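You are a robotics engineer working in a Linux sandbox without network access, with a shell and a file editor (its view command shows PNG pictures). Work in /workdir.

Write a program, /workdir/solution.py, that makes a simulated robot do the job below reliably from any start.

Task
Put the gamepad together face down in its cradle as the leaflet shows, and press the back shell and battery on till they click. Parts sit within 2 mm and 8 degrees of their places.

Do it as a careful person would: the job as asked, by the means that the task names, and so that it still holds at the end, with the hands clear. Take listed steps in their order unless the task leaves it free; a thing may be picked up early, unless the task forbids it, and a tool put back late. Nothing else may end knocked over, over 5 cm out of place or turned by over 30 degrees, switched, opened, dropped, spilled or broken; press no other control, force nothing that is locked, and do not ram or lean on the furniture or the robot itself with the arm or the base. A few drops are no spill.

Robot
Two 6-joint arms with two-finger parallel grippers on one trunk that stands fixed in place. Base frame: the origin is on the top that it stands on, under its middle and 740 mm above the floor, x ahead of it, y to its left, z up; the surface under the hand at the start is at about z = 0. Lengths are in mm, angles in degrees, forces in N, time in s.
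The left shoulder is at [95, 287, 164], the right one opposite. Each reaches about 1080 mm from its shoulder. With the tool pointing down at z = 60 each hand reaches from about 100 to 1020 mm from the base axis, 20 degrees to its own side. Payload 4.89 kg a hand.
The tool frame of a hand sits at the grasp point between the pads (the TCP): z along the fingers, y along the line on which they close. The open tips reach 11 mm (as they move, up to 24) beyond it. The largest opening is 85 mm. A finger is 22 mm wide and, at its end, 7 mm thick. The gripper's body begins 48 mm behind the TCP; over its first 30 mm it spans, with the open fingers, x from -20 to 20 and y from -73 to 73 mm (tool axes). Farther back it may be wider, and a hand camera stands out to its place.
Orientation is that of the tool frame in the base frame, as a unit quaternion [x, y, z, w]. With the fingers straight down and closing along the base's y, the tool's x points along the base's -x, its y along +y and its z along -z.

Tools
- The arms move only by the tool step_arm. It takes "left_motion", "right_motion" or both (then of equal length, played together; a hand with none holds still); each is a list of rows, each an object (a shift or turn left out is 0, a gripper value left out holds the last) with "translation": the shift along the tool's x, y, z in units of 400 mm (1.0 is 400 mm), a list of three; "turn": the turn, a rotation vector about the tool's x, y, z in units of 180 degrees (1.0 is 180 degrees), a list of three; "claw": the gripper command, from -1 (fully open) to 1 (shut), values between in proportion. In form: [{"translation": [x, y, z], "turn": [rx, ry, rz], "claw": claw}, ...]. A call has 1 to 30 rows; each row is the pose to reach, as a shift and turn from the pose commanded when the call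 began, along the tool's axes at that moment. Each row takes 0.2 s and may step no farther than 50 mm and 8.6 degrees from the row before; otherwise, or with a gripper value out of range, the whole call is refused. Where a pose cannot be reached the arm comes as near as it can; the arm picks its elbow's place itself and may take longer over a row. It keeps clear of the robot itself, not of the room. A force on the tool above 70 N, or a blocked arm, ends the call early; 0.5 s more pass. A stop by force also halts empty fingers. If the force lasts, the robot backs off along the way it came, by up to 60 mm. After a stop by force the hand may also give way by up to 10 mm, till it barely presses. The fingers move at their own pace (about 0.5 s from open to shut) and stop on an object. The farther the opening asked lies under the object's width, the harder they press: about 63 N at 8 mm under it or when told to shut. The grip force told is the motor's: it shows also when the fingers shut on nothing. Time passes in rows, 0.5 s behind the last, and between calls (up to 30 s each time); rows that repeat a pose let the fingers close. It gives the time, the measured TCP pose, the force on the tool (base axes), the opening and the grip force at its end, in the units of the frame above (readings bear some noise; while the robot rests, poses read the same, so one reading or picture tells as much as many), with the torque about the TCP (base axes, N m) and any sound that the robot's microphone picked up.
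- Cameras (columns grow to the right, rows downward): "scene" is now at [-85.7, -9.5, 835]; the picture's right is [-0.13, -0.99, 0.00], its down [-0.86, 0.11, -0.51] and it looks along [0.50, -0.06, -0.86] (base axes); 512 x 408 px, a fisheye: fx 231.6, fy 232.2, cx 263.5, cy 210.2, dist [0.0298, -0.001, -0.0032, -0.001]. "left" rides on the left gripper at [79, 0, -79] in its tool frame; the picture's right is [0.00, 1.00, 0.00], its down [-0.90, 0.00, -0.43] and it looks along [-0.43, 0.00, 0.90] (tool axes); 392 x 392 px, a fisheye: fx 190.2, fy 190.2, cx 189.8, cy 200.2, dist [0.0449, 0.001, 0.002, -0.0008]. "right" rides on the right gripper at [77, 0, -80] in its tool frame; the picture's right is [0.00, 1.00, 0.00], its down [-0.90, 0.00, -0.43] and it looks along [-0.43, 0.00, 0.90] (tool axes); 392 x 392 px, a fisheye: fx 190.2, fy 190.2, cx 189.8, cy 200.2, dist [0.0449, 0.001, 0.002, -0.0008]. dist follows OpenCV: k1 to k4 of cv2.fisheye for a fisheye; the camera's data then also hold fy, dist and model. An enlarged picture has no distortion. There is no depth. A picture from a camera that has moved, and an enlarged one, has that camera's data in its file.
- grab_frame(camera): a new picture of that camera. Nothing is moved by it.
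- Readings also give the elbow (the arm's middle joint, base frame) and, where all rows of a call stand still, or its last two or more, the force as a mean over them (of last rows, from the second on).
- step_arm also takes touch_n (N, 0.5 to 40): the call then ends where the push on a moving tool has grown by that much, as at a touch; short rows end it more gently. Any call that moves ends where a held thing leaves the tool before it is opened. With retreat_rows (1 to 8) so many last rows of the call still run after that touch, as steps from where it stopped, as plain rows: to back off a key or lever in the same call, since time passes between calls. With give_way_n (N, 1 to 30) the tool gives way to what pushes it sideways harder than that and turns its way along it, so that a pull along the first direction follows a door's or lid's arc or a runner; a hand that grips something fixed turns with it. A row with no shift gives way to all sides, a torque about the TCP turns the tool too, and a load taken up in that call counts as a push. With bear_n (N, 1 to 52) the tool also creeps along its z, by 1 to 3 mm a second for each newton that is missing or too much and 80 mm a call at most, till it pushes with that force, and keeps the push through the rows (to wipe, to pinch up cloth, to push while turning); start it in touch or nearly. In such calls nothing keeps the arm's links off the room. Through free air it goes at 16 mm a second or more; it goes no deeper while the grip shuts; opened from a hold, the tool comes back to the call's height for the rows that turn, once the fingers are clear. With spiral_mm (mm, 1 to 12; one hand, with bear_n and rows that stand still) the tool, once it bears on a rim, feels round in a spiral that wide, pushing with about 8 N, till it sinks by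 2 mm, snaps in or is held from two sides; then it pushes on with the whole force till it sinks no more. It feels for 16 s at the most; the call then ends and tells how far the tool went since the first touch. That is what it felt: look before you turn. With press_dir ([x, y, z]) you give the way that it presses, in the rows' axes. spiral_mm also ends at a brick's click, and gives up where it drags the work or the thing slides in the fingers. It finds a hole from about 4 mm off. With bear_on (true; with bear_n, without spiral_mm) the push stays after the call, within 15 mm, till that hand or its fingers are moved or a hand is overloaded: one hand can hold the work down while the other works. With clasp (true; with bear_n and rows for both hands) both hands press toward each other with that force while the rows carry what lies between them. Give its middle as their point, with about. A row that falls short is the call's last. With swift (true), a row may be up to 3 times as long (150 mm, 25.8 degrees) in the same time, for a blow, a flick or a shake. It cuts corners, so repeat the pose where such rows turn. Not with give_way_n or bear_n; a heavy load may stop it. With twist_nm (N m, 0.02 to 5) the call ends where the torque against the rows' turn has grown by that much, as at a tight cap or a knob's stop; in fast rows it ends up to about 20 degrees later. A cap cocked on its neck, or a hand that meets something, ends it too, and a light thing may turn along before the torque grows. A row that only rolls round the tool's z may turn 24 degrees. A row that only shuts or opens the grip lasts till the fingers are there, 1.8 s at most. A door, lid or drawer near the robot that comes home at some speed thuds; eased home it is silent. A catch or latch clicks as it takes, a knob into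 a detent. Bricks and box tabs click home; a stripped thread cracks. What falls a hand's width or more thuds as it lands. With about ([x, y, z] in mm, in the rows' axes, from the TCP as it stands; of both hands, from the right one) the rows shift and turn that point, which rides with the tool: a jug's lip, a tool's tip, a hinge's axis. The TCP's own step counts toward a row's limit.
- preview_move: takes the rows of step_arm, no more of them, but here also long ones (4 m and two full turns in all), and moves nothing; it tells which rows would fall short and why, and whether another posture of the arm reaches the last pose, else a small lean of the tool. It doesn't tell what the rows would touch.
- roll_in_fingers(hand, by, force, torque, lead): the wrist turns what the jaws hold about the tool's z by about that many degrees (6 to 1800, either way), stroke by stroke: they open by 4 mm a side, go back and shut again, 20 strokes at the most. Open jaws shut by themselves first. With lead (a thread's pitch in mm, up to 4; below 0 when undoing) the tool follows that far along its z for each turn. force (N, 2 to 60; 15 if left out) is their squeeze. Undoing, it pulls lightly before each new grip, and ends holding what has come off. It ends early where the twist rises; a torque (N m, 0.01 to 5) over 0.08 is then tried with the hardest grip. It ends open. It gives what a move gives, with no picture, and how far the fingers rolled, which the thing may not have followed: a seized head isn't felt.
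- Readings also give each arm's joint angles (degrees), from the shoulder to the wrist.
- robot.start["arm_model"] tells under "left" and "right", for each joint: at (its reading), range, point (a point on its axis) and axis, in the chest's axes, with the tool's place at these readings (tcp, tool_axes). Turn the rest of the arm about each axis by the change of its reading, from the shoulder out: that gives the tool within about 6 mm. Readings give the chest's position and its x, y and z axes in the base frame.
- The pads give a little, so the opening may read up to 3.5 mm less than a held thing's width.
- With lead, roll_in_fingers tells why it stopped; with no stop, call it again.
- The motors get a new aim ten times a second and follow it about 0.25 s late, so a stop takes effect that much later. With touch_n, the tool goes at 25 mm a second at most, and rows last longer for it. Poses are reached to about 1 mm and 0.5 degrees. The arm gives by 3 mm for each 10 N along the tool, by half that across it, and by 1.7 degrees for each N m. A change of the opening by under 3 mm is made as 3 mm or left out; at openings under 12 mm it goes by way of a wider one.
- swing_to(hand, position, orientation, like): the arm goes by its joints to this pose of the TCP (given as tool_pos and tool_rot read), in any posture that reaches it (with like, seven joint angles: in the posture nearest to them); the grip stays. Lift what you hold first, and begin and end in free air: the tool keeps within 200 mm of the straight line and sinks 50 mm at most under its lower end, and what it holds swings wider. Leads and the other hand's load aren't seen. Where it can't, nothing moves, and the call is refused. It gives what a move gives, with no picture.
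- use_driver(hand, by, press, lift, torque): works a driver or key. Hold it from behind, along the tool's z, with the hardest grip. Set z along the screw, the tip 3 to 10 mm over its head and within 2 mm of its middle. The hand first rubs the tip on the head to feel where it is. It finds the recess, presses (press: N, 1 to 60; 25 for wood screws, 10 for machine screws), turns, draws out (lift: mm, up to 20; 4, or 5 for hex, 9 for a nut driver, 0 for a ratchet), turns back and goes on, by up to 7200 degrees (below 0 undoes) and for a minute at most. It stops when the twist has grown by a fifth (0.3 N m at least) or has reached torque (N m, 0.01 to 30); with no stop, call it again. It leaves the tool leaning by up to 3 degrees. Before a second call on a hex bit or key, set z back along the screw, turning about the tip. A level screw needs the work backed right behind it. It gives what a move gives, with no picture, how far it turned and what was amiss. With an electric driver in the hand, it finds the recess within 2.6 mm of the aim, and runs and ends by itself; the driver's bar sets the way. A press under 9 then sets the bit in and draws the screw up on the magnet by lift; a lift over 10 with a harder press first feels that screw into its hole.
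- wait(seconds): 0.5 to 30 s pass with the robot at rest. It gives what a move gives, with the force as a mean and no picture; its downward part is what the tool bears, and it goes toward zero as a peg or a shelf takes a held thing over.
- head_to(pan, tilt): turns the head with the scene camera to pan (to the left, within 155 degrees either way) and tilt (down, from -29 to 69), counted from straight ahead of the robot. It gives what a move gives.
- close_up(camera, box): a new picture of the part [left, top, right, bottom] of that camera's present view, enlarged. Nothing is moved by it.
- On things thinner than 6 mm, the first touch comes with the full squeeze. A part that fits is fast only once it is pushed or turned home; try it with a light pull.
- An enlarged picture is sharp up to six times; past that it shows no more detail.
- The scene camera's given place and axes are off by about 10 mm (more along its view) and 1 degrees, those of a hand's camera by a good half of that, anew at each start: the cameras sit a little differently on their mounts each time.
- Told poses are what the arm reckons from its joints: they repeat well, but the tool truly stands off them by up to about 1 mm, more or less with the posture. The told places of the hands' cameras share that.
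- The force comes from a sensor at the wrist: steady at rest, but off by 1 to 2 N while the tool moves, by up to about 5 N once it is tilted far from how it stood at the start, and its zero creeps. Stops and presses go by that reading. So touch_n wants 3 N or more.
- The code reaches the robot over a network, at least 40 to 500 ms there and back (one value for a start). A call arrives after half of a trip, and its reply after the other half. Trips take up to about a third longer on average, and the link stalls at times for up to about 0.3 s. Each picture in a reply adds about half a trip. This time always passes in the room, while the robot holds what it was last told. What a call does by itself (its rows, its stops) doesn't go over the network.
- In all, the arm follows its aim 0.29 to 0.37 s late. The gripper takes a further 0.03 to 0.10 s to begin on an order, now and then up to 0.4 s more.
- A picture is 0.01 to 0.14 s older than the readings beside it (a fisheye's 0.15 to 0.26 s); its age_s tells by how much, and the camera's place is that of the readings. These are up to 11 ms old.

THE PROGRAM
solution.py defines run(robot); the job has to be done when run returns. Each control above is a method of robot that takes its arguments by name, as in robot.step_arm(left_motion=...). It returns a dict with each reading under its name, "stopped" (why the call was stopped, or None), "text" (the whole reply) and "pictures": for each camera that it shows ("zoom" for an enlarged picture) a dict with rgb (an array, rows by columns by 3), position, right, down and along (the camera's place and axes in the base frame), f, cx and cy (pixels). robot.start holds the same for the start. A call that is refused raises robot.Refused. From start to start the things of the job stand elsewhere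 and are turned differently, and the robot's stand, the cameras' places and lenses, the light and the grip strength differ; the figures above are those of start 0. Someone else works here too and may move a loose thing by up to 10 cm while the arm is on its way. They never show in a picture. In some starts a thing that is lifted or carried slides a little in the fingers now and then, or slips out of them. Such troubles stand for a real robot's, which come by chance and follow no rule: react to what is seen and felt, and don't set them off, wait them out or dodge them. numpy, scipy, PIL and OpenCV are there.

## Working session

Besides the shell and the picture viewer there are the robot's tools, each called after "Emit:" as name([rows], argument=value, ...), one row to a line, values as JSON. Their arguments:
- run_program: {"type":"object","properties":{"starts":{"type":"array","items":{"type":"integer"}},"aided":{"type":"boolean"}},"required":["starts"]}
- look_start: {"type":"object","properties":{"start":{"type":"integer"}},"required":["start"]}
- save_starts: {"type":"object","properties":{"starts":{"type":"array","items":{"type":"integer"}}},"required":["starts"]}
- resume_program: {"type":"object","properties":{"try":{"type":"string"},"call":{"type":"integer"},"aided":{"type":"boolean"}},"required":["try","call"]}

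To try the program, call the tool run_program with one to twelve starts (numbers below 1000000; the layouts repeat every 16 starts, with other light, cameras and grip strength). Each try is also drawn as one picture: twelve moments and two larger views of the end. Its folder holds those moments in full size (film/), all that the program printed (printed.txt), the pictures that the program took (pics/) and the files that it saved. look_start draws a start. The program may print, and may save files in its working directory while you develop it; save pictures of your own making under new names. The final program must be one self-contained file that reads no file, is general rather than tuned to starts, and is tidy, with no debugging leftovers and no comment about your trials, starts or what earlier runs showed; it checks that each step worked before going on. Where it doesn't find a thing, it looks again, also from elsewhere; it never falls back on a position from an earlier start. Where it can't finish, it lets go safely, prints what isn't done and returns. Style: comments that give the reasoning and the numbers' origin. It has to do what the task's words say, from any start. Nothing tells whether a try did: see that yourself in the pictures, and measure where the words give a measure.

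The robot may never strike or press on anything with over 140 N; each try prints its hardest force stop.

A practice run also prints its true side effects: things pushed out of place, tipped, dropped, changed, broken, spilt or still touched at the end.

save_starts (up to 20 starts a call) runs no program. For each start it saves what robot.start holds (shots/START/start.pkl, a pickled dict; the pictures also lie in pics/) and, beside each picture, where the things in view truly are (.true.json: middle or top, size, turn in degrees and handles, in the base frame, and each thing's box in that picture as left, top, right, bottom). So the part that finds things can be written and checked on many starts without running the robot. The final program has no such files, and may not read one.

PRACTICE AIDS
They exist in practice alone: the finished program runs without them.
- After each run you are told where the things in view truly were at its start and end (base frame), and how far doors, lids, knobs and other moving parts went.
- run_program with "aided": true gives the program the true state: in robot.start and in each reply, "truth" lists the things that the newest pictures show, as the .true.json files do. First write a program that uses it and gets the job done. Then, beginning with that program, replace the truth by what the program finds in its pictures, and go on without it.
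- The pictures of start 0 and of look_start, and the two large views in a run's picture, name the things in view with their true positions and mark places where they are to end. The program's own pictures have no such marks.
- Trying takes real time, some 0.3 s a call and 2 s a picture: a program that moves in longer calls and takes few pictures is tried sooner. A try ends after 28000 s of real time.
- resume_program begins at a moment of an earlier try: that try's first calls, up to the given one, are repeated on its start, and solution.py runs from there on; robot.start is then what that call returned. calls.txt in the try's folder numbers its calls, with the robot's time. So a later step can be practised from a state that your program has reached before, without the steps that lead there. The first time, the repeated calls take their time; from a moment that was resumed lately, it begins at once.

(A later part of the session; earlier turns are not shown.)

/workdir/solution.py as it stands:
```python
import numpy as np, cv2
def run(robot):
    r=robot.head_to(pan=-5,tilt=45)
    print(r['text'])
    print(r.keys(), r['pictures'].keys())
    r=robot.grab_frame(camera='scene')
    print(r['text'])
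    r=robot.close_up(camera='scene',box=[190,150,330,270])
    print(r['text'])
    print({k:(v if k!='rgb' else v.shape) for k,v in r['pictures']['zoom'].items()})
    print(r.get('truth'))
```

Emit:
run_program(starts=[2], aided=true)

```text
start 2: the program ran to its end; ended at 1 s after 3 calls; force stops 0; side effects: none; picture: runs/002_start2/film.png
truly, at the start (base frame, mm): gamepad face shell middle [401.0, 214.0, 26.0], turned -80.0 degrees; green gamepad button middle [177.0, 200.0, 6.0], turned 86.0 degrees; pink gamepad button middle [240.0, 262.0, 16.0], turned -132.0 degrees; blue gamepad button middle [138.0, 31.0, 6.0], turned -74.0 degrees; white gamepad button middle [122.0, 306.0, 7.0], turned 137.0 degrees; menu key strip middle [101.0, 209.0, 6.0], turned 1.0 degrees; shoulder key middle [161.0, 134.0, 5.0], turned -176.0 degrees; shoulder key middle [242.0, 193.0, 15.0], turned 42.0 degrees; small vibration motor middle [283.0, 307.0, 8.0], turned 4.0 degrees; small vibration motor middle [300.0, 154.0, 19.0], turned -108.0 degrees; rubber contact pad middle [228.0, -145.0, 21.0], turned -90.0 degrees; rubber contact pad middle [228.0, -210.0, 21.0], turned -90.0 degrees; gamepad circuit board middle [300.0, -210.0, 23.0], turned -90.0 degrees; gamepad back shell middle [395.0, -210.0, 19.0], turned -90.0 degrees; clip-on battery middle [436.0, -56.0, 17.0], turned 85.0 degrees; gamepad leaflet middle [613.0, -20.0, 133.0], turned -88.0 degrees
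truly, at the end (base frame, mm): gamepad face shell middle [401.0, 214.0, 26.0], turned -80.0 degrees; green gamepad button middle [177.0, 200.0, 6.0], turned 86.0 degrees; pink gamepad button middle [240.0, 262.0, 16.0], turned -132.0 degrees; blue gamepad button middle [138.0, 31.0, 6.0], turned -74.0 degrees; white gamepad button middle [122.0, 306.0, 7.0], turned 137.0 degrees; menu key strip middle [101.0, 209.0, 6.0], turned 1.0 degrees; shoulder key middle [161.0, 134.0, 5.0], turned -176.0 degrees; shoulder key middle [242.0, 193.0, 15.0], turned 42.0 degrees; small vibration motor middle [283.0, 307.0, 8.0], turned 4.0 degrees; small vibration motor middle [300.0, 154.0, 19.0], turned -108.0 degrees; rubber contact pad middle [228.0, -145.0, 21.0], turned -90.0 degrees; rubber contact pad middle [228.0, -210.0, 21.0], turned -90.0 degrees; gamepad circuit board middle [300.0, -210.0, 23.0], turned -90.0 degrees; gamepad back shell middle [395.0, -210.0, 19.0], turned -90.0 degrees; clip-on battery middle [436.0, -56.0, 17.0], turned 85.0 degrees; gamepad leaflet middle [613.0, -20.0, 133.0], turned -88.0 degrees
0855, -0.9963,  0.    ]), 'down': array([-0.7044,  0.0604, -0.7072]), 'along': array([ 0.7046, -0.0604, -0.707 ]), 'f': 805.4, 'cx': 269.5, 'cy': 256.7, 'age_s': 0.174, 'rgb': (512, 512, 3)}
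[{'name': 'gamepad face shell', 'centre': [401.0, 214.0, 26.0], 'size': [152.0, 78.0, 20.0], 'yaw': -80.0, 'tilt': 0, 'foot_top_z': [16.0, 36.0]}, {'name': 'green gamepad button', 'centre': [177.0, 200.0, 6.0], 'size': [14.0, 14.0, 13.0], 'yaw': 86.0, 'tilt': 0, 'foot_top_z': [0.0, 13.0]}, {'name': 'pink gamepad button', 'centre': [240.0, 262.0, 16.0], 'size': [14.0, 14.0, 13.0], 'yaw': -132.0, 'tilt': 0, 'foot_top_z': [10.0, 23.0]}, {'name': 'blue gamepad button', 'centre': [138.0, 31.0, 6.0], 'size': [14.0, 14.0, 13.0], 'yaw': -74.0, 'tilt': 0, 'foot_top_z': [0.0, 13.0]}, {'name': 'white gamepad button', 'centre': [122.0, 306.0, 7.0], 'size': [14.0, 14.0, 13.0], 'yaw': 137.0, 'tilt': 80, 'foot_top_z': [-4.0, 17.0]}, {'name': 'menu key strip', 'centre': [101.0, 209.0, 6.0], 'size': [32.0, 12.0, 12.0], 'yaw': 1.0, 'tilt': 0, 'foot_top_z': [0.0, 12.0]}, {'name': 'shoulder key', 'centre': [161.0, 134.0, 5.0], 'size': [36.0, 12.0, 10.0], 'yaw': -176.0, 'tilt': 0, 'foot_top_z': [0.0, 10.0]}, {'name': 'shoulder key', 'centre': [242.0, 193.0, 15.0], 'size': [36.0, 12.0, 10.0], 'yaw': 42.0, 'tilt': 0, 'foot_top_z': [10.0, 20.0]}, {'name': 'small vibration motor', 'centre': [283.0, 307.0, 8.0], 'size': [15.0, 15.0, 18.0], 'yaw': 4.0, 'tilt': 90, 'foot_top_z': [-3.0, 18.0]}, {'name': 'small vibration motor', 'centre': [300.0, 154.0, 19.0], 'size': [15.0, 15.0, 18.0], 'yaw': -108.0, 'tilt': 0, 'foot_top_z': [10.0, 28.0]}, {'name': 'rubber contact pad', 'centre': [228.0, -145.0, 21.0], 'size': [41.0, 41.0, 5.0], 'yaw': -90.0, 'tilt': 0, 'foot_top_z': [19.0, 24.0]}, {'name': 'rubber contact pad', 'centre': [228.0, -210.0, 21.0], 'size': [41.0, 41.0, 5.0], 'yaw': -90.0, 'tilt': 0, 'foot_top_z': [19.0, 24.0]}, {'name': 'gamepad circuit board', 'centre': [300.0, -210.0, 23.0], 'size':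 [132.0, 40.0, 5.0], 'yaw': -90.0, 'tilt': 0, 'foot_top_z': [20.0, 25.0]}, {'name': 'gamepad back shell', 'centre': [395.0, -210.0, 19.0], 'size': [152.0, 78.0, 18.0], 'yaw': -90.0, 'tilt': 0, 'foot_top_z': [10.0, 28.0]}, {'name': 'clip-on battery', 'centre': [436.0, -56.0, 17.0], 'size': [56.0, 32.0, 14.0], 'yaw': 85.0, 'tilt': 0, 'foot_top_z': [10.0, 24.0]}, {'name': 'gamepad leaflet', 'centre': [613.0, -20.0, 133.0], 'size': [420.0, 193.0, 265.0], 'yaw': -88.0, 'tilt': 0, 'foot_top_z': [0.0, 265.0]}]
```

```bash
cd /workdir; ls -R runs/002_start2; cat runs/002_start2/calls.txt; head -c 2500 runs/002_start2/printed.txt; python3 - <<'E'
import json,glob
for i in range(4,16):
    seen={}
    for c in ['scene','right','left']:
        for t in json.load(open(f'shots/{i}/pics/000_{c}.true.json'))['things']:
            seen[(t['name'],tuple(t.get('centre',[0])))]=t
    print('---',i)
    for k,t in sorted(seen.items()):
        if 'case' in t['name']: continue
        if 'size' not in t: print('  ',t); continue
        print('  %-22s'%t['name'].replace('gamepad ',''),[int(x) for x in t['centre']],t['yaw'],t['tilt'],t['foot_top_z'],{a:b for a,b in t.items() if a not in('name','centre','size','yaw','tilt','foot_top_z','box')} or '')
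E
```

```text
runs/002_start2:
calls.txt
film
film.png
pics
printed.txt
solution.py

runs/002_start2/film:
00_0s.png
01_0s.png
02_0s.png
03_1s.png
04_1s.png
05_1s.png
06_1s.png
07_1s.png
08_1s.png
09_1s.png
10_1s.png
11_1s.png

runs/002_start2/pics:
000_left.json
000_left.png
000_right.json
000_right.png
000_scene.json
000_scene.png
002_scene.json
002_scene.png
003_zoom.json
003_zoom.png
1 1.2 s head_to
2 1.2 s grab_frame
3 1.3 s close_up
t: 1.2
left_tool_pos: [499.4, 375.2, 305.5]
left_tool_rot: [0.0, 1.0, 0.0, 0.0]
left_force: [-0.1, 0.2, 0.2]
left_ft_torque: [-0.02, -0.02, 0.0]
left_grip_width: 85.3
left_grip_force: 0.1
left_joint angles: [-11.8, -9.4, 0.0, 104.6, 95.2, 90.0, -11.9]
left_elbow: [-6.0, 398.9, 583.1]
right_tool_pos: [548.7, -116.3, 294.6]
right_tool_rot: [-0.001, 1.0, 0.0, 0.0]
right_force: [0.2, 0.2, 0.2]
right_ft_torque: [-0.03, 0.02, 0.0]
right_grip_width: 85.3
right_grip_force: 0.1
right_joint angles: [18.4, 9.5, 0.0, 87.3, 96.8, 90.0, 18.3]
right_elbow: [124.1, -390.9, 583.0]
chest position: [0.1, 0.0, 164.2]
chest axes: [[1.0, 0.0, 0.0], [0.0, 1.0, 0.0], [0.0, 0.0, 1.0]]
head pan, tilt: [-4.9, 45.0]
dict_keys(['stopped', 'text', 't', 'left_tool_pos', 'left_tool_rot', 'left_force', 'left_ft_torque', 'left_grip_width', 'left_grip_force', 'left_joint angles', 'left_elbow', 'right_tool_pos', 'right_tool_rot', 'right_force', 'right_ft_torque', 'right_grip_width', 'right_grip_force', 'right_joint angles', 'right_elbow', 'chest position', 'chest axes', 'head pan, tilt', 'truth', 'pictures']) dict_keys([])
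taken
3.48 times; it has an f, cx and cy of its own
{'position': array([-68.3,  -7.8, 856.4]), 'right': array([-0.0855, -0.9963,  0.    ]), 'down': array([-0.7044,  0.0604, -0.7072]), 'along': array([ 0.7046, -0.0604, -0.707 ]), 'f': 805.4, 'cx': 269.5, 'cy': 256.7, 'age_s': 0.174, 'rgb': (512, 512, 3)}
[{'name': 'gamepad face shell', 'centre': [401.0, 214.0, 26.0], 'size': [152.0, 78.0, 20.0], 'yaw': -80.0, 'tilt': 0, 'foot_top_z': [16.0, 36.0]}, {'name': 'green gamepad button', 'centre': [177.0, 200.0, 6.0], 'size': [14.0, 14.0, 13.0], 'yaw': 86.0, 'tilt': 0, 'foot_top_z': [0.0, 13.0]}, {'name': 'pink gamepad button', 'centre': [240.0, 262.0, 16.0], 'size': [14.0, 14.0, 13.0], 'yaw': -132.0, 'tilt': 0, 'foot_top_z': [10.0, 23.0]}, {'name': 'blue gamepad button', 'centre': [138.0, 31.0, 6.0], 'size': [14.0, 14.0, 13.0], 'yaw': -74.0, 'tilt': 0, 'foot_top_z': [0.0, 13.0]}, {'name': 'white gamepad button', 'centre': [122.0, 306.0, 7.0], 'size': [14.0, 14.0, 13.0], 'yaw': 137.0, 'tilt': 80, 'foot_top_z': [-4.0, 17.0]}, {'name': 'menu key strip', 'centre': [101.0, 209.0, 6.0], 'size': [32.0, 12.0, 12.0], 'yaw': 1.0, 'tilt': 0, 'foot_top_z': [0.0, 12.0]}, {'name': 'shoulder key', 'centre': [161.0, 134.0, 5.0], 'size': [36.0, 12.0, 10.0], 'yaw': -176.0, 'tilt': 0, 'foot_top_z': [0.0, 10.0]}, {'name': 'shoulder key', 'centre': [242.0, 193.0, 15.0], 'size': [36.0, 12.0, 10.0], 'y--- 4
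  blue button            [132, 197, 6] -100.0 0 [0.0, 13.0] 
  clip-on battery        [422, 35, 17] 82.0 0 [10.0, 24.0] 
  cross key              [237, 223, 16] -122.0 0 [10.0, 23.0] 
   {'name': 'duster', 'centre': [299.0, 535.0, 23.0], 'corners': [[233.0, 576.0, 38.0], [312.0, 447.0, 24.0], [378.0, 498.0, 28.0], [287.0, 623.0, 25.0]], 'top_z': 60.0, 'own_corners': [[287.0, 623.0, 25.0], [280.0, 537.0, 5.0], [260.0, 479.0, 10.0], [378.0, 536.0, 6.0]], 'lies_open': 0.19, 'box': [155, 35, 270, 129]}
  back shell             [395, -110, 19] -90.0 0 [10.0, 28.0] 
  circuit board          [300, -110, 23] -90.0 0 [20.0, 25.0] 
  face shell             [390, 295, 26] -90.0 0 [16.0, 36.0] 
  leaflet                [614, 75, 133] -90.0 0 [0.0, 265.0] 
  green button           [233, 401, 7] 167.0 80 [-4.0, 17.0] 
  orange button          [140, 121, 6] 73.0 0 [0.0, 13.0] 
  pink button            [364, 404, 6] -15.0 0 [0.0, 13.0] 
  rubber contact pad     [228, -110, 21] -90.0 0 [19.0, 24.0] 
  rubber contact pad     [228, -45, 21] -90.0 0 [19.0, 24.0] 
  shoulder key           [271, 352, 15] -90.0 0 [10.0, 20.0] 
  small vibration motor  [165, 315, 9] -92.0 0 [0.0, 18.0] 
  small vibration motor  [176, 275, 9] 83.0 0 [0.0, 18.0] 
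--- 5
  blue button            [277, 315, 6] 2.0 0 [0.0, 13.0] 
  clip-on battery        [374, 70, 17] -83.0 0 [10.0, 24.0] 
  cross key              [140, -83, 6] 143.0 0 [0.0, 13.0] 
  back shell             [395, -210, 19] -90.0 0 [10.0, 28.0] 
  circuit board          [300, -210, 23] -90.0 0 [20.0, 25.0] 
  face shell             [390, 195, 26] -90.0 0 [16.0, 36.0] 
  leaflet                [585, 11, 133] -86.0 0 [0.0, 265.0] 
  orange button          [236, 299, 7] -167.0 80 [-4.0, 17.0] 
  rubber contact pad     [228, -210, 21] -90.0 0 [19.0, 24.0] 
  rubber contact pad     [228, -145, 21] -90.0 0 [19.0, 24.0] 
  shoulder key           [317, 127, 15] -103.0 0 [10.0, 20.0] 
  small vibration motor  [169, 210, 7] -88.0 90 [-3.0, 18.0] 
  small vibration motor  [234, 224, 19] 55.0 0 [10.0, 28.0] 
  white button           [267, 189, 16] -114.0 0 [10.0, 23.0] 
--- 6
  clip-on battery        [442, -85, 17] -173.0 0 [10.0, 24.0] 
  cross key              [58, -110, 6] 174.0 0 [0.0, 13.0] 
  back shell             [395, -310, 19] -90.0 0 [10.0, 28.0] 
  circuit board          [300, -310, 23] -90.0 0 [20.0, 25.0] 
  face shell             [432, 109, 23] -95.0 10 [6.0, 41.0] 
  green button           [352, 116, 16] -127.0 0 [10.0, 23.0] 
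  menu key strip         [295, 138, 16] 98.0 0 [10.0, 22.0] 
  orange button          [190, 228, 6] 105.0 180 [0.0, 13.0] 
  pink button            [218, 128, 16] 88.0 0 [10.0, 23.0] 
  rubber contact pad     [228, -310, 21] -90.0 0 [19.0, 24.0] 
  rubber contact pad     [228, -245, 21] -90.0 0 [19.0, 24.0] 
  shoulder key           [277, 205, 5] -166.0 0 [0.0, 10.0] 
  small vibration motor  [169, 153, 9] 139.0 0 [0.0, 18.0] 
  small vibration motor  [264, 154, 19] 110.0 0 [10.0, 28.0] 
  white button           [338, 184, 16] -170.0 0 [10.0, 23.0] 
--- 7
  clip-on battery        [383, 42, 17] -25.0 0 [10.0, 24.0] 
   {'name': 'duster', 'centre': [299.0, 435.0, 23.0], 'corners': [[233.0, 476.0, 38.0], [312.0, 347.0, 24.0], [378.0, 398.0, 28.0], [287.0, 523.0, 25.0]], 'top_z': 60.0, 'own_corners': [[287.0, 523.0, 25.0], [280.0, 437.0, 5.0], [260.0, 379.0, 10.0], [378.0, 436.0, 6.0]], 'lies_open': 0.19, 'box': [89, -24, 185, 53]}
  back shell             [395, -210, 19] -90.0 0 [10.0, 28.0] 
  circuit board          [300, -210, 23] -90.0 0 [20.0, 25.0] 
  cradle                 [255, -10, 20] -90.0 0 [10.0, 29.0] 
  face shell             [390, 195, 26] -90.0 0 [16.0, 36.0] 
  kit board              [320, -10, 10] -90.0 0 [0.0, 20.0] 
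  leaflet                [603, 12, 133] -85.0 0 [0.0, 265.0] 
  menu key strip         [281, 128, 16] 136.0 0 [10.0, 22.0] 
  orange button          [185, 315, 6] 135.0 0 [0.0, 13.0] 
  rubber contact pad     [228, -210, 21] -90.0 0 [19.0, 24.0] 
  rubber contact pad     [228, -145, 21] -90.0 0 [19.0, 24.0] 
  small vibration motor  [326, 279, 19] 163.0 0 [10.0, 28.0] 
--- 8
  clip-on battery        [413, 90, 17] 97.0 0 [10.0, 24.0] 
  cross key              [141, 188, 6] 174.0 0 [0.0, 13.0] 
  back shell             [417, -103, 19] 93.0 0 [10.0, 28.0] 
  circuit board          [300, -160, 23] -90.0 0 [20.0, 25.0] 
  face shell             [406, 223, 26] 80.0 0 [16.0, 36.0] 
  leaflet                [589, -22, 133] -87.0 0 [0.0, 265.0] 
  green button           [174, 353, 6] -88.0 0 [0.0, 13.0] 
  menu key strip         [212, 173, 16] 160.0 0 [10.0, 22.0] 
  rubber contact pad     [228, -160, 21] -90.0 0 [19.0, 24.0] 
  rubber contact pad     [228, -95, 21] -90.0 0 [19.0, 24.0] 
  shoulder key           [260, 271, 15] -112.0 0 [10.0, 20.0] 
  shoulder key           [320, 354, 5] 151.0 0 [0.0, 10.0] 
  small vibration motor  [163, 243, 9] -174.0 0 [0.0, 18.0] 
  small vibration motor  [273, 186, 19] 151.0 0 [10.0, 28.0] 
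--- 9
  blue button            [159, 52, 6] 101.0 0 [0.0, 13.0] 
  cross key              [91, 190, 6] -3.0 0 [0.0, 13.0] 
  back shell             [395, -210, 19] -90.0 0 [10.0, 28.0] 
  circuit board          [300, -210, 23] -90.0 0 [20.0, 25.0] 
  face shell             [393, 176, 26] 89.0 0 [16.0, 36.0] 
  green button           [138, -79, 6] 171.0 0 [0.0, 13.0] 
  menu key strip         [199, 303, 6] 24.0 0 [0.0, 12.0] 
  orange button          [314, 236, 16] -147.0 0 [10.0, 23.0] 
  pink button            [309, 274, 16] -122.0 0 [10.0, 23.0] 
  rubber contact pad     [228, -210, 21] -90.0 0 [19.0, 24.0] 
  rubber contact pad     [228, -145, 21] -90.0 0 [19.0, 24.0] 
  shoulder key           [176, 176, 5] 91.0 0 [0.0, 10.0] 
  shoulder key           [214, 182, 15] -33.0 0 [10.0, 20.0] 
  small vibration motor  [136, 90, 9] -141.0 0 [0.0, 18.0] 
  small vibration motor  [260, 303, 9] 7.0 0 [0.0, 18.0] 
  white button           [140, 132, 6] -53.0 0 [0.0, 13.0] 
--- 10
  clip-on battery        [405, 42, 17] 51.0 0 [10.0, 24.0] 
  cross key              [49, 129, 6] 137.0 0 [0.0, 13.0] 
  back shell             [395, -210, 19] -90.0 0 [10.0, 28.0] 
  circuit board          [300, -210, 23] -90.0 0 [20.0, 25.0] 
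  cradle                 [255, -10, 20] -90.0 0 [10.0, 29.0] 
  face shell             [390, 195, 26] -90.0 0 [16.0, 36.0] 
  kit board              [320, -10, 10] -90.0 0 [0.0, 20.0] 
  leaflet                [588, 25, 133] -85.0 0 [0.0, 265.0] 
  green button           [301, 240, 16] 36.0 0 [10.0, 23.0] 
  menu key strip         [331, 298, 6] 175.0 0 [0.0, 12.0] 
  rubber contact pad     [228, -210, 21] -90.0 0 [19.0, 24.0] 
  rubber contact pad     [228, -145, 21] -90.0 0 [19.0, 24.0] 
  small vibration motor  [231, 121, 19] 39.0 0 [10.0, 28.0] 
  small vibration motor  [265, 245, 19] 0.0 0 [10.0, 28.0] 
--- 11
  blue button            [176, 88, 6] 158.0 0 [0.0, 13.0] 
  cross key              [240, 209, 16] -97.0 0 [10.0, 23.0] 
  back shell             [395, -260, 19] -90.0 0 [10.0, 28.0] 
  circuit board          [300, -260, 23] -90.0 0 [20.0, 25.0] 
  face shell             [402, 126, 26] -79.0 0 [16.0, 36.0] 
  green button           [118, 115, 6] 48.0 0 [0.0, 13.0] 
  menu key strip         [117, 214, 6] 104.0 0 [0.0, 12.0] 
  orange button          [121, -68, 6] -82.0 0 [0.0, 13.0] 
  pink button            [341, 268, 6] -57.0 0 [0.0, 13.0] 
  rubber contact pad     [228, -260, 21] -90.0 0 [19.0, 24.0] 
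  rubber contact pad     [228, -195, 21] -90.0 0 [19.0, 24.0] 
  shoulder key           [179, 215, 11] -2.0 20 [0.0, 22.0] 
  shoulder key           [201, 264, 5] 30.0 0 [0.0, 10.0] 
  small vibration motor  [155, 279, 9] -6.0 0 [0.0, 18.0] 
  small vibration motor  [340, 228, 19] -178.0 0 [10.0, 28.0] 
  white button           [300, 70, 16] 65.0 0 [10.0, 23.0] 
--- 12
  clip-on battery        [392, 31, 17] -86.0 0 [10.0, 24.0] 
   {'name': 'duster', 'centre': [299.0, 435.0, 23.0], 'corners': [[233.0, 476.0, 38.0], [312.0, 347.0, 24.0], [378.0, 398.0, 28.0], [287.0, 523.0, 25.0]], 'top_z': 60.0, 'own_corners': [[287.0, 523.0, 25.0], [280.0, 437.0, 5.0], [260.0, 379.0, 10.0], [378.0, 436.0, 6.0]], 'lies_open': 0.19, 'box': [118, -25, 223, 49]}
  back shell             [395, -210, 19] -90.0 0 [10.0, 28.0] 
  circuit board          [300, -210, 23] -90.0 0 [20.0, 25.0] 
  cradle                 [255, -10, 20] -90.0 0 [10.0, 29.0] 
  face shell             [390, 195, 26] -90.0 0 [16.0, 36.0] 
  kit board              [320, -10, 10] -90.0 0 [0.0, 20.0] 
  leaflet                [599, -105, 133] -86.0 0 [0.0, 265.0] 
  green button           [289, 255, 16] -98.0 0 [10.0, 23.0] 
  rubber contact pad     [228, -210, 21] -90.0 0 [19.0, 24.0] 
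  rubber contact pad     [228, -145, 21] -90.0 0 [19.0, 24.0] 
  shoulder key           [361, 307, 9] -101.0 16 [-1.0, 19.0] 
  small vibration motor  [216, 138, 19] -55.0 0 [10.0, 28.0] 
  small vibration motor  [263, 312, 7] 1.0 90 [-3.0, 18.0] 
--- 13
  blue button            [162, -46, 6] -123.0 0 [0.0, 13.0] 
  clip-on battery        [414, -66, 17] 75.0 0 [10.0, 24.0] 
  cross key              [240, 116, 16] -21.0 0 [10.0, 23.0] 
  back shell             [395, -210, 19] -90.0 0 [10.0, 28.0] 
  circuit board          [300, -210, 23] -90.0 0 [20.0, 25.0] 
  face shell             [393, 158, 26] -90.0 0 [16.0, 36.0] 
  leaflet                [608, -34, 133] -90.0 0 [0.0, 265.0] 
  orange button          [327, 310, 6] 9.0 0 [0.0, 13.0] 
  pink button            [148, 9, 6] 99.0 0 [0.0, 13.0] 
  rubber contact pad     [228, -210, 21] -90.0 0 [19.0, 24.0] 
  rubber contact pad     [228, -145, 21] -90.0 0 [19.0, 24.0] 
  shoulder key           [168, 312, 5] -88.0 0 [0.0, 10.0] 
  small vibration motor  [162, 74, 9] 140.0 0 [0.0, 18.0] 
  small vibration motor  [176, 192, 9] -9.0 0 [0.0, 18.0] 
  white button           [268, 315, 6] 6.0 0 [0.0, 13.0] 
--- 14
  blue button            [219, 154, 16] -174.0 0 [10.0, 23.0] 
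  clip-on battery        [430, -74, 17] -74.0 0 [10.0, 24.0] 
  cross key              [337, 168, 16] -61.0 0 [10.0, 23.0] 
  back shell             [405, -247, 19] 109.0 0 [10.0, 28.0] 
  circuit board          [300, -310, 23] -90.0 0 [20.0, 25.0] 
  face shell             [397, 56, 26] -85.0 0 [16.0, 36.0] 
  leaflet                [601, -125, 133] -95.0 0 [0.0, 265.0] 
  green button           [145, 137, 6] -4.0 0 [0.0, 13.0] 
  menu key strip         [133, -166, 6] 31.0 0 [0.0, 12.0] 
  orange button          [175, 73, 6] -94.0 0 [0.0, 13.0] 
  rubber contact pad     [228, -310, 21] -90.0 0 [19.0, 24.0] 
  rubber contact pad     [228, -245, 21] -90.0 0 [19.0, 24.0] 
  shoulder key           [79, -134, 5] -34.0 0 [0.0, 10.0] 
  shoulder key           [124, 205, 5] 156.0 0 [0.0, 10.0] 
  small vibration motor  [225, 60, 19] 102.0 0 [10.0, 28.0] 
  small vibration motor  [312, 121, 19] 168.0 0 [10.0, 28.0] 
--- 15
  blue button            [358, 318, 6] -150.0 0 [0.0, 13.0] 
  clip-on battery        [370, -34, 17] -108.0 0 [10.0, 24.0] 
  back shell             [395, -210, 19] -90.0 0 [10.0, 28.0] 
  circuit board          [300, -210, 23] -90.0 0 [20.0, 25.0] 
  face shell             [386, 123, 26] 94.0 4 [10.0, 42.0] 
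  kit board              [320, -10, 10] -90.0 0 [0.0, 20.0] 
  leaflet                [610, 33, 133] -89.0 0 [0.0, 265.0] 
  pink button            [176, 95, 6] 140.0 0 [0.0, 13.0] 
  rubber contact pad     [228, -210, 21] -90.0 0 [19.0, 24.0] 
  rubber contact pad     [228, -145, 21] -90.0 0 [19.0, 24.0] 
  shoulder key           [181, 166, 6] 91.0 90 [0.0, 12.0] 
  small vibration motor  [295, 285, 19] 53.0 0 [10.0, 28.0] 
  small vibration motor  [322, 245, 19] -19.0 0 [10.0, 28.0] 
  white button           [291, 132, 16] -132.0 0 [10.0, 23.0] 
```

View /workdir/runs/002_start2/film.png

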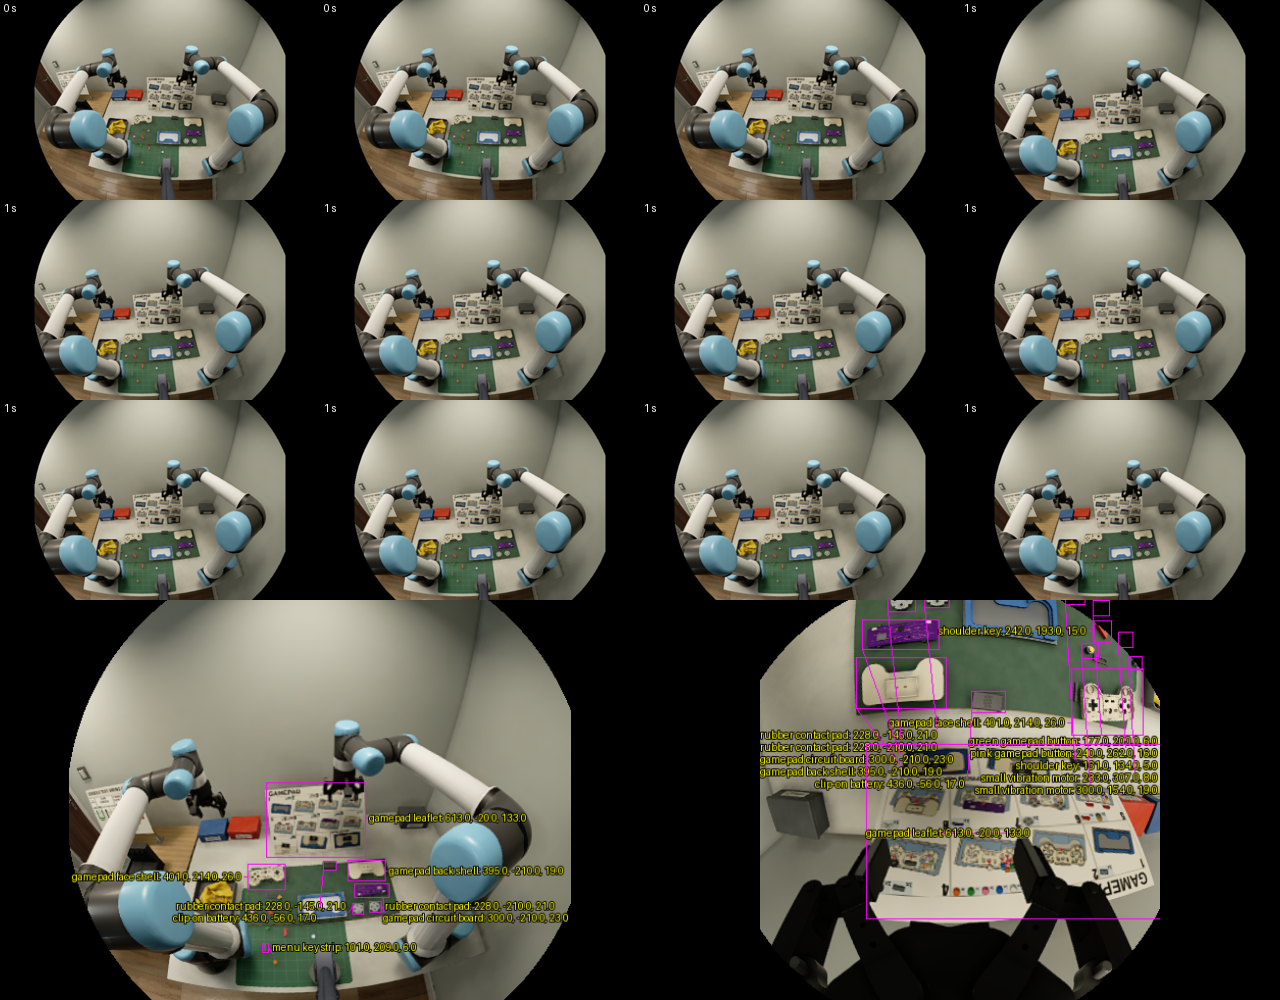

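```bash
cd /workdir; cat > lib0.py <<'E'
import numpy as np, cv2, pickle
from scipy.spatial.transform import Rotation as Rot
def Rz(a): return Rot.from_euler('z',a,degrees=True).as_matrix()
def Ry(a): return Rot.from_euler('y',a,degrees=True).as_matrix()
def Rx(a): return Rot.from_euler('x',a,degrees=True).as_matrix()
DOWN=np.diag([-1.,1,-1])
def claw(w): return float(np.clip(1-2*w/85,-1,1))
class Bot:
    def __init__(s,robot):
        s.r=robot; s.last=robot.start
        s.cmd={h:s.meas(h) for h in('left','right')}
    def meas(s,h): return np.array(s.last[h+'_tool_pos'],float),Rot.from_quat(s.last[h+'_tool_rot']).as_matrix()
    def move(s,h,p=None,R=None,w=None,step=45,hold=0,**kw):
        p0,R0=s.cmd[h]
        p=p0 if p is None else np.array(p,float); R=R0 if R is None else R
        rv=Rot.from_matrix(R0.T@R).as_rotvec()
        n=int(max(1,np.ceil(np.linalg.norm(p-p0)/step),np.ceil(np.degrees(np.linalg.norm(rv))/8)))
        poses=[(p0+(p-p0)*k/n,R0@Rot.from_rotvec(rv*k/n).as_matrix()) for k in range(1,n+1)]
        poses+=[poses[-1]]*hold
        while poses:
            ch,poses=poses[:30],poses[30:]
            p0,R0=s.cmd[h]
            rows=[{'translation':list(R0.T@(q-p0)/400),'turn':list(Rot.from_matrix(R0.T@Q).as_rotvec()/np.pi)} for q,Q in ch]
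            if w is not None:
                for r in rows: r['claw']=claw(w)
            s.last=s.r.step_arm(**{h+'_motion':rows},**kw)
            s.cmd[h]=ch[-1]
            if s.last['stopped']:
                print('STOP',s.last['stopped']); s.cmd[h]=s.meas(h); break
        return s.last
    def zoom(s,cam,box): return s.r.close_up(camera=cam,box=[int(b) for b in box])['pictures']['zoom']
    def grab(s,cam): return s.r.grab_frame(camera=cam)['pictures'][cam]
E
cat > mk.sh <<'E'
#!/bin/bash
# usage: mk.sh file...  -> solution.py
cat "$@" > /workdir/solution.py
E
chmod +x mk.sh
cat > t1.py <<'E'
def run(robot):
    b=Bot(robot)
    b.move('right',[400,-20,330])
    R=Ry(-35)@DOWN
    r=b.move('right',[400,-20,250],R)
    print(r['text']); print(r['pictures'].keys())
    b.grab('right')
    b.zoom('right',[60,40,330,310])
    for x in (60,150,240):
      for y in (50,140):
        b.zoom('right',[x,y,x+100,y+100])
E
./mk.sh lib0.py t1.py
```

```text
(no output)
```

Emit:
run_program(starts=[2])

```text
start 2: the program ran to its end; ended at 4 s after 10 calls; force stops 0; side effects: none; picture: runs/003_start2/film.png
truly, at the start (base frame, mm): gamepad face shell middle [401.0, 214.0, 26.0], turned -80.0 degrees; green gamepad button middle [177.0, 200.0, 6.0], turned 86.0 degrees; pink gamepad button middle [240.0, 262.0, 16.0], turned -132.0 degrees; blue gamepad button middle [138.0, 31.0, 6.0], turned -74.0 degrees; white gamepad button middle [122.0, 306.0, 7.0], turned 137.0 degrees; menu key strip middle [101.0, 209.0, 6.0], turned 1.0 degrees; shoulder key middle [161.0, 134.0, 5.0], turned -176.0 degrees; shoulder key middle [242.0, 193.0, 15.0], turned 42.0 degrees; small vibration motor middle [283.0, 307.0, 8.0], turned 4.0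 degrees; small vibration motor middle [300.0, 154.0, 19.0], turned -108.0 degrees; rubber contact pad middle [228.0, -145.0, 21.0], turned -90.0 degrees; rubber contact pad middle [228.0, -210.0, 21.0], turned -90.0 degrees; gamepad circuit board middle [300.0, -210.0, 23.0], turned -90.0 degrees; gamepad back shell middle [395.0, -210.0, 19.0], turned -90.0 degrees; clip-on battery middle [436.0, -56.0, 17.0], turned 85.0 degrees; gamepad leaflet middle [613.0, -20.0, 133.0], turned -88.0 degrees
truly, at the end (base frame, mm): gamepad face shell middle [401.0, 214.0, 26.0], turned -80.0 degrees; green gamepad button middle [177.0, 200.0, 6.0], turned 86.0 degrees; pink gamepad button middle [240.0, 262.0, 16.0], turned -132.0 degrees; blue gamepad button middle [138.0, 31.0, 6.0], turned -74.0 degrees; white gamepad button middle [122.0, 306.0, 7.0], turned 137.0 degrees; menu key strip middle [101.0, 209.0, 6.0], turned 1.0 degrees; shoulder key middle [161.0, 134.0, 5.0], turned -176.0 degrees; shoulder key middle [242.0, 193.0, 15.0], turned 42.0 degrees; small vibration motor middle [283.0, 307.0, 8.0], turned 4.0 degrees; small vibration motor middle [300.0, 154.0, 19.0], turned -108.0 degrees; rubber contact pad middle [228.0, -145.0, 21.0], turned -90.0 degrees; rubber contact pad middle [228.0, -210.0, 21.0], turned -90.0 degrees; gamepad circuit board middle [300.0, -210.0, 23.0], turned -90.0 degrees; gamepad back shell middle [395.0, -210.0, 19.0], turned -90.0 degrees; clip-on battery middle [436.0, -56.0, 17.0], turned 85.0 degrees; gamepad kit board middle [320.0, -10.0, 10.0], turned -90.0 degrees
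t: 3.3
left_tool_pos: [499.4, 375.2, 305.4]
left_tool_rot: [0.0, 1.0, 0.0, 0.0]
left_force: [-0.1, 0.0, 0.1]
left_ft_torque: [0.0, -0.01, 0.0]
left_grip_width: 85.3
left_grip_force: 0.1
left_joint angles: [-11.8, -9.4, 0.0, 104.6, 95.2, 90.0, -11.9]
left_elbow: [-6.0, 398.9, 583.1]
right_tool_pos: [399.7, -20.3, 250.6]
right_tool_rot: [0.001, 0.954, 0.0, 0.3]
right_force: [0.4, -0.4, -0.2]
right_ft_torque: [0.03, 0.0, 0.1]
right_grip_width: 85.3
right_grip_force: 0.0
right_joint angles: [45.8, -1.3, 0.0, 119.2, 143.9, 114.1, 40.2]
right_elbow: [47.9, -422.0, 589.0]
right joints allow a turn about the tool's z of: [130.0, -210.0]
chest position: [0.1, 0.0, 164.2]
chest axes: [[1.0, 0.0, 0.0], [0.0, 1.0, 0.0], [0.0, 0.0, 1.0]]
head pan, tilt: [3.6, 52.1]
dict_keys([])
```

```bash
cd /workdir; ls runs/003_start2/pics; cat runs/003_start2/pics/004_zoom.json; python3 -c "
import cv2,numpy as np
a=cv2.imread('runs/003_start2/pics/003_right.png');b=cv2.imread('runs/003_start2/pics/004_zoom.png');print(a.shape,b.shape)
cv2.imwrite('v/a.png',np.hstack([cv2.resize(a,b.shape[:2]),b]))"
```

```text
000_left.json
000_left.png
000_right.json
000_right.png
000_scene.json
000_scene.png
003_right.json
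003_right.png
004_zoom.json
004_zoom.png
005_zoom.json
005_zoom.png
006_zoom.json
006_zoom.png
007_zoom.json
007_zoom.png
008_zoom.json
008_zoom.png
009_zoom.json
009_zoom.png
010_zoom.json
010_zoom.png
{"position": [289.4, -20.8, 271.6], "right": [0.0001, 1.0, 0.0014], "down": [0.4954, -0.0012, 0.8687], "along": [0.8687, 0.0006, -0.4954], "f": 175.4, "cx": 184.5, "cy": 245.8, "age_s": 0.187}(392, 392, 3) (392, 392, 3)
```

View /workdir/v/a.png

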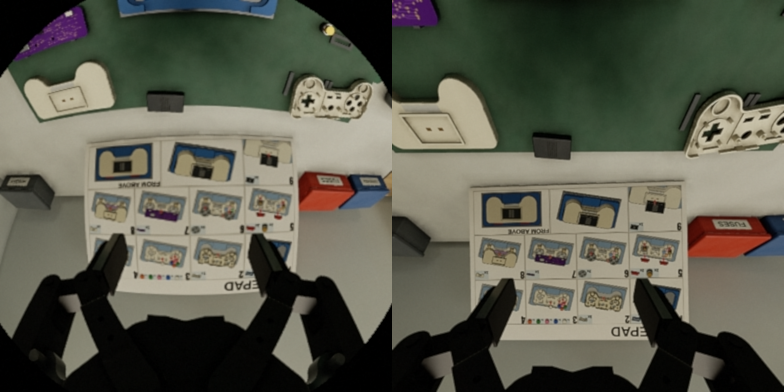

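```bash
cd /workdir; cat > t1.py <<'E'
def run(robot):
    b=Bot(robot)
    b.move('right',[400,-20,330])
    R=Ry(-55)@DOWN
    r=b.move('right',[470,-20,330],R)
    out=[b.grab('right')]
    for y in (40,100,160):
      for x in (70,130,190,250):
        out.append(b.zoom('right',[x,y,x+70,y+70]))
    pickle.dump(out,open('z.pkl','wb'))
E
./mk.sh lib0.py t1.py
```

```text
(no output)
```

Emit:
run_program(starts=[2])

```text
start 2: the program ran to its end; ended at 5 s after 15 calls; force stops 0; side effects: none; picture: runs/004_start2/film.png
truly, at the start (base frame, mm): gamepad face shell middle [401.0, 214.0, 26.0], turned -80.0 degrees; green gamepad button middle [177.0, 200.0, 6.0], turned 86.0 degrees; pink gamepad button middle [240.0, 262.0, 16.0], turned -132.0 degrees; blue gamepad button middle [138.0, 31.0, 6.0], turned -74.0 degrees; white gamepad button middle [122.0, 306.0, 7.0], turned 137.0 degrees; menu key strip middle [101.0, 209.0, 6.0], turned 1.0 degrees; shoulder key middle [161.0, 134.0, 5.0], turned -176.0 degrees; shoulder key middle [242.0, 193.0, 15.0], turned 42.0 degrees; small vibration motor middle [283.0, 307.0, 8.0], turned 4.0 degrees; small vibration motor middle [300.0, 154.0, 19.0], turned -108.0 degrees; rubber contact pad middle [228.0, -145.0, 21.0], turned -90.0 degrees; rubber contact pad middle [228.0, -210.0, 21.0], turned -90.0 degrees; gamepad circuit board middle [300.0, -210.0, 23.0], turned -90.0 degrees; gamepad back shell middle [395.0, -210.0, 19.0], turned -90.0 degrees; clip-on battery middle [436.0, -56.0, 17.0], turned 85.0 degrees; gamepad leaflet middle [613.0, -20.0, 133.0], turned -88.0 degrees
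truly, at the end (base frame, mm): gamepad face shell middle [401.0, 214.0, 26.0], turned -80.0 degrees; green gamepad button middle [177.0, 200.0, 6.0], turned 86.0 degrees; pink gamepad button middle [240.0, 262.0, 16.0], turned -132.0 degrees; blue gamepad button middle [138.0, 31.0, 6.0], turned -74.0 degrees; white gamepad button middle [122.0, 306.0, 7.0], turned 137.0 degrees; menu key strip middle [101.0, 209.0, 6.0], turned 1.0 degrees; shoulder key middle [161.0, 134.0, 5.0], turned -176.0 degrees; shoulder key middle [242.0, 193.0, 15.0], turned 42.0 degrees; small vibration motor middle [283.0, 307.0, 8.0], turned 4.0 degrees; small vibration motor middle [300.0, 154.0, 19.0], turned -108.0 degrees; rubber contact pad middle [228.0, -145.0, 21.0], turned -90.0 degrees; rubber contact pad middle [228.0, -210.0, 21.0], turned -90.0 degrees; gamepad circuit board middle [300.0, -210.0, 23.0], turned -90.0 degrees; gamepad back shell middle [395.0, -210.0, 19.0], turned -90.0 degrees; clip-on battery middle [436.0, -56.0, 17.0], turned 85.0 degrees; gamepad leaflet middle [613.0, -20.0, 133.0], turned -88.0 degrees
```

```bash
cd /workdir; cat > vis0.py <<'E'
import numpy as np, cv2, json
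def load(path):
    d=json.load(open(path.replace('.png','.json')))
    d={k:(np.array(v,float) if isinstance(v,list) else v) for k,v in d.items()}
    d['rgb']=cv2.imread(path)[...,::-1].copy(); return d
def project(pic,P):
    P=np.asarray(P,float); d=P-pic['position']
    x=d@pic['right']; y=d@pic['down']; z=d@pic['along']
    if pic.get('model')=='fisheye':
        r=np.hypot(x,y)+1e-9; th=np.arctan2(r,z); k=pic['dist']; t2=th*th
        s=th*(1+t2*(k[0]+t2*(k[1]+t2*(k[2]+t2*k[3]))))/r
        return np.stack([pic['cx']+pic['f']*s*x,pic['cy']+pic['fy']*s*y],-1)
    z=np.maximum(z,1e-6)
    return np.stack([pic['cx']+pic['f']*x/z,pic['cy']+pic['f']*y/z],-1)
def mosaic(pics,P):
    out=np.zeros(P.shape[:2]+(3,),np.uint8); best=np.full(P.shape[:2],-1e9)
    for p in pics:
        uv=project(p,P).astype(np.float32); H,W=p['rgb'].shape[:2]
        m=np.minimum(np.minimum(uv[...,0],W-1-uv[...,0]),np.minimum(uv[...,1],H-1-uv[...,1]))
        sc=np.where(m>1,p['f']*0.3+m,-1e9)
        im=cv2.remap(p['rgb'],uv[...,0],uv[...,1],cv2.INTER_CUBIC)
        k=sc>best; out[k]=im[k]; best[k]=sc[k]
    return out
def plane(x0,x1,y0,y1,z,res):
    # picture: up = +x, right = -y
    xs=np.arange(x1,x0,-res); ys=np.arange(y1,y0,-res)
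    X,Y=np.meshgrid(xs,ys,indexing='ij'); return np.dstack([X,Y,np.full_like(X,z,dtype=float)])
E
python3 - <<'E'
import pickle
from vis0 import *
z=pickle.load(open('runs/004_start2/z.pkl','rb'))
p=z[0]
print([ (round(q['f']),q['rgb'].shape) for q in z])
u,v=np.meshgrid(np.linspace(0.75,-0.75,1900),np.linspace(0.25,-0.85,1393))
P=p['position']+300*(p['along']+u[...,None]*p['right']+v[...,None]*p['down'])
cv2.imwrite('v/a.png',mosaic(z,P)[...,::-1])
E
```

```text
[(190, (392, 392, 3)), (530, (392, 392, 3)), (655, (392, 392, 3)), (636, (392, 392, 3)), (504, (392, 392, 3)), (759, (392, 392, 3)), (908, (392, 392, 3)), (894, (392, 392, 3)), (713, (392, 392, 3)), (860, (392, 392, 3)), (1025, (392, 392, 3)), (1009, (392, 392, 3)), (818, (392, 392, 3))]
```

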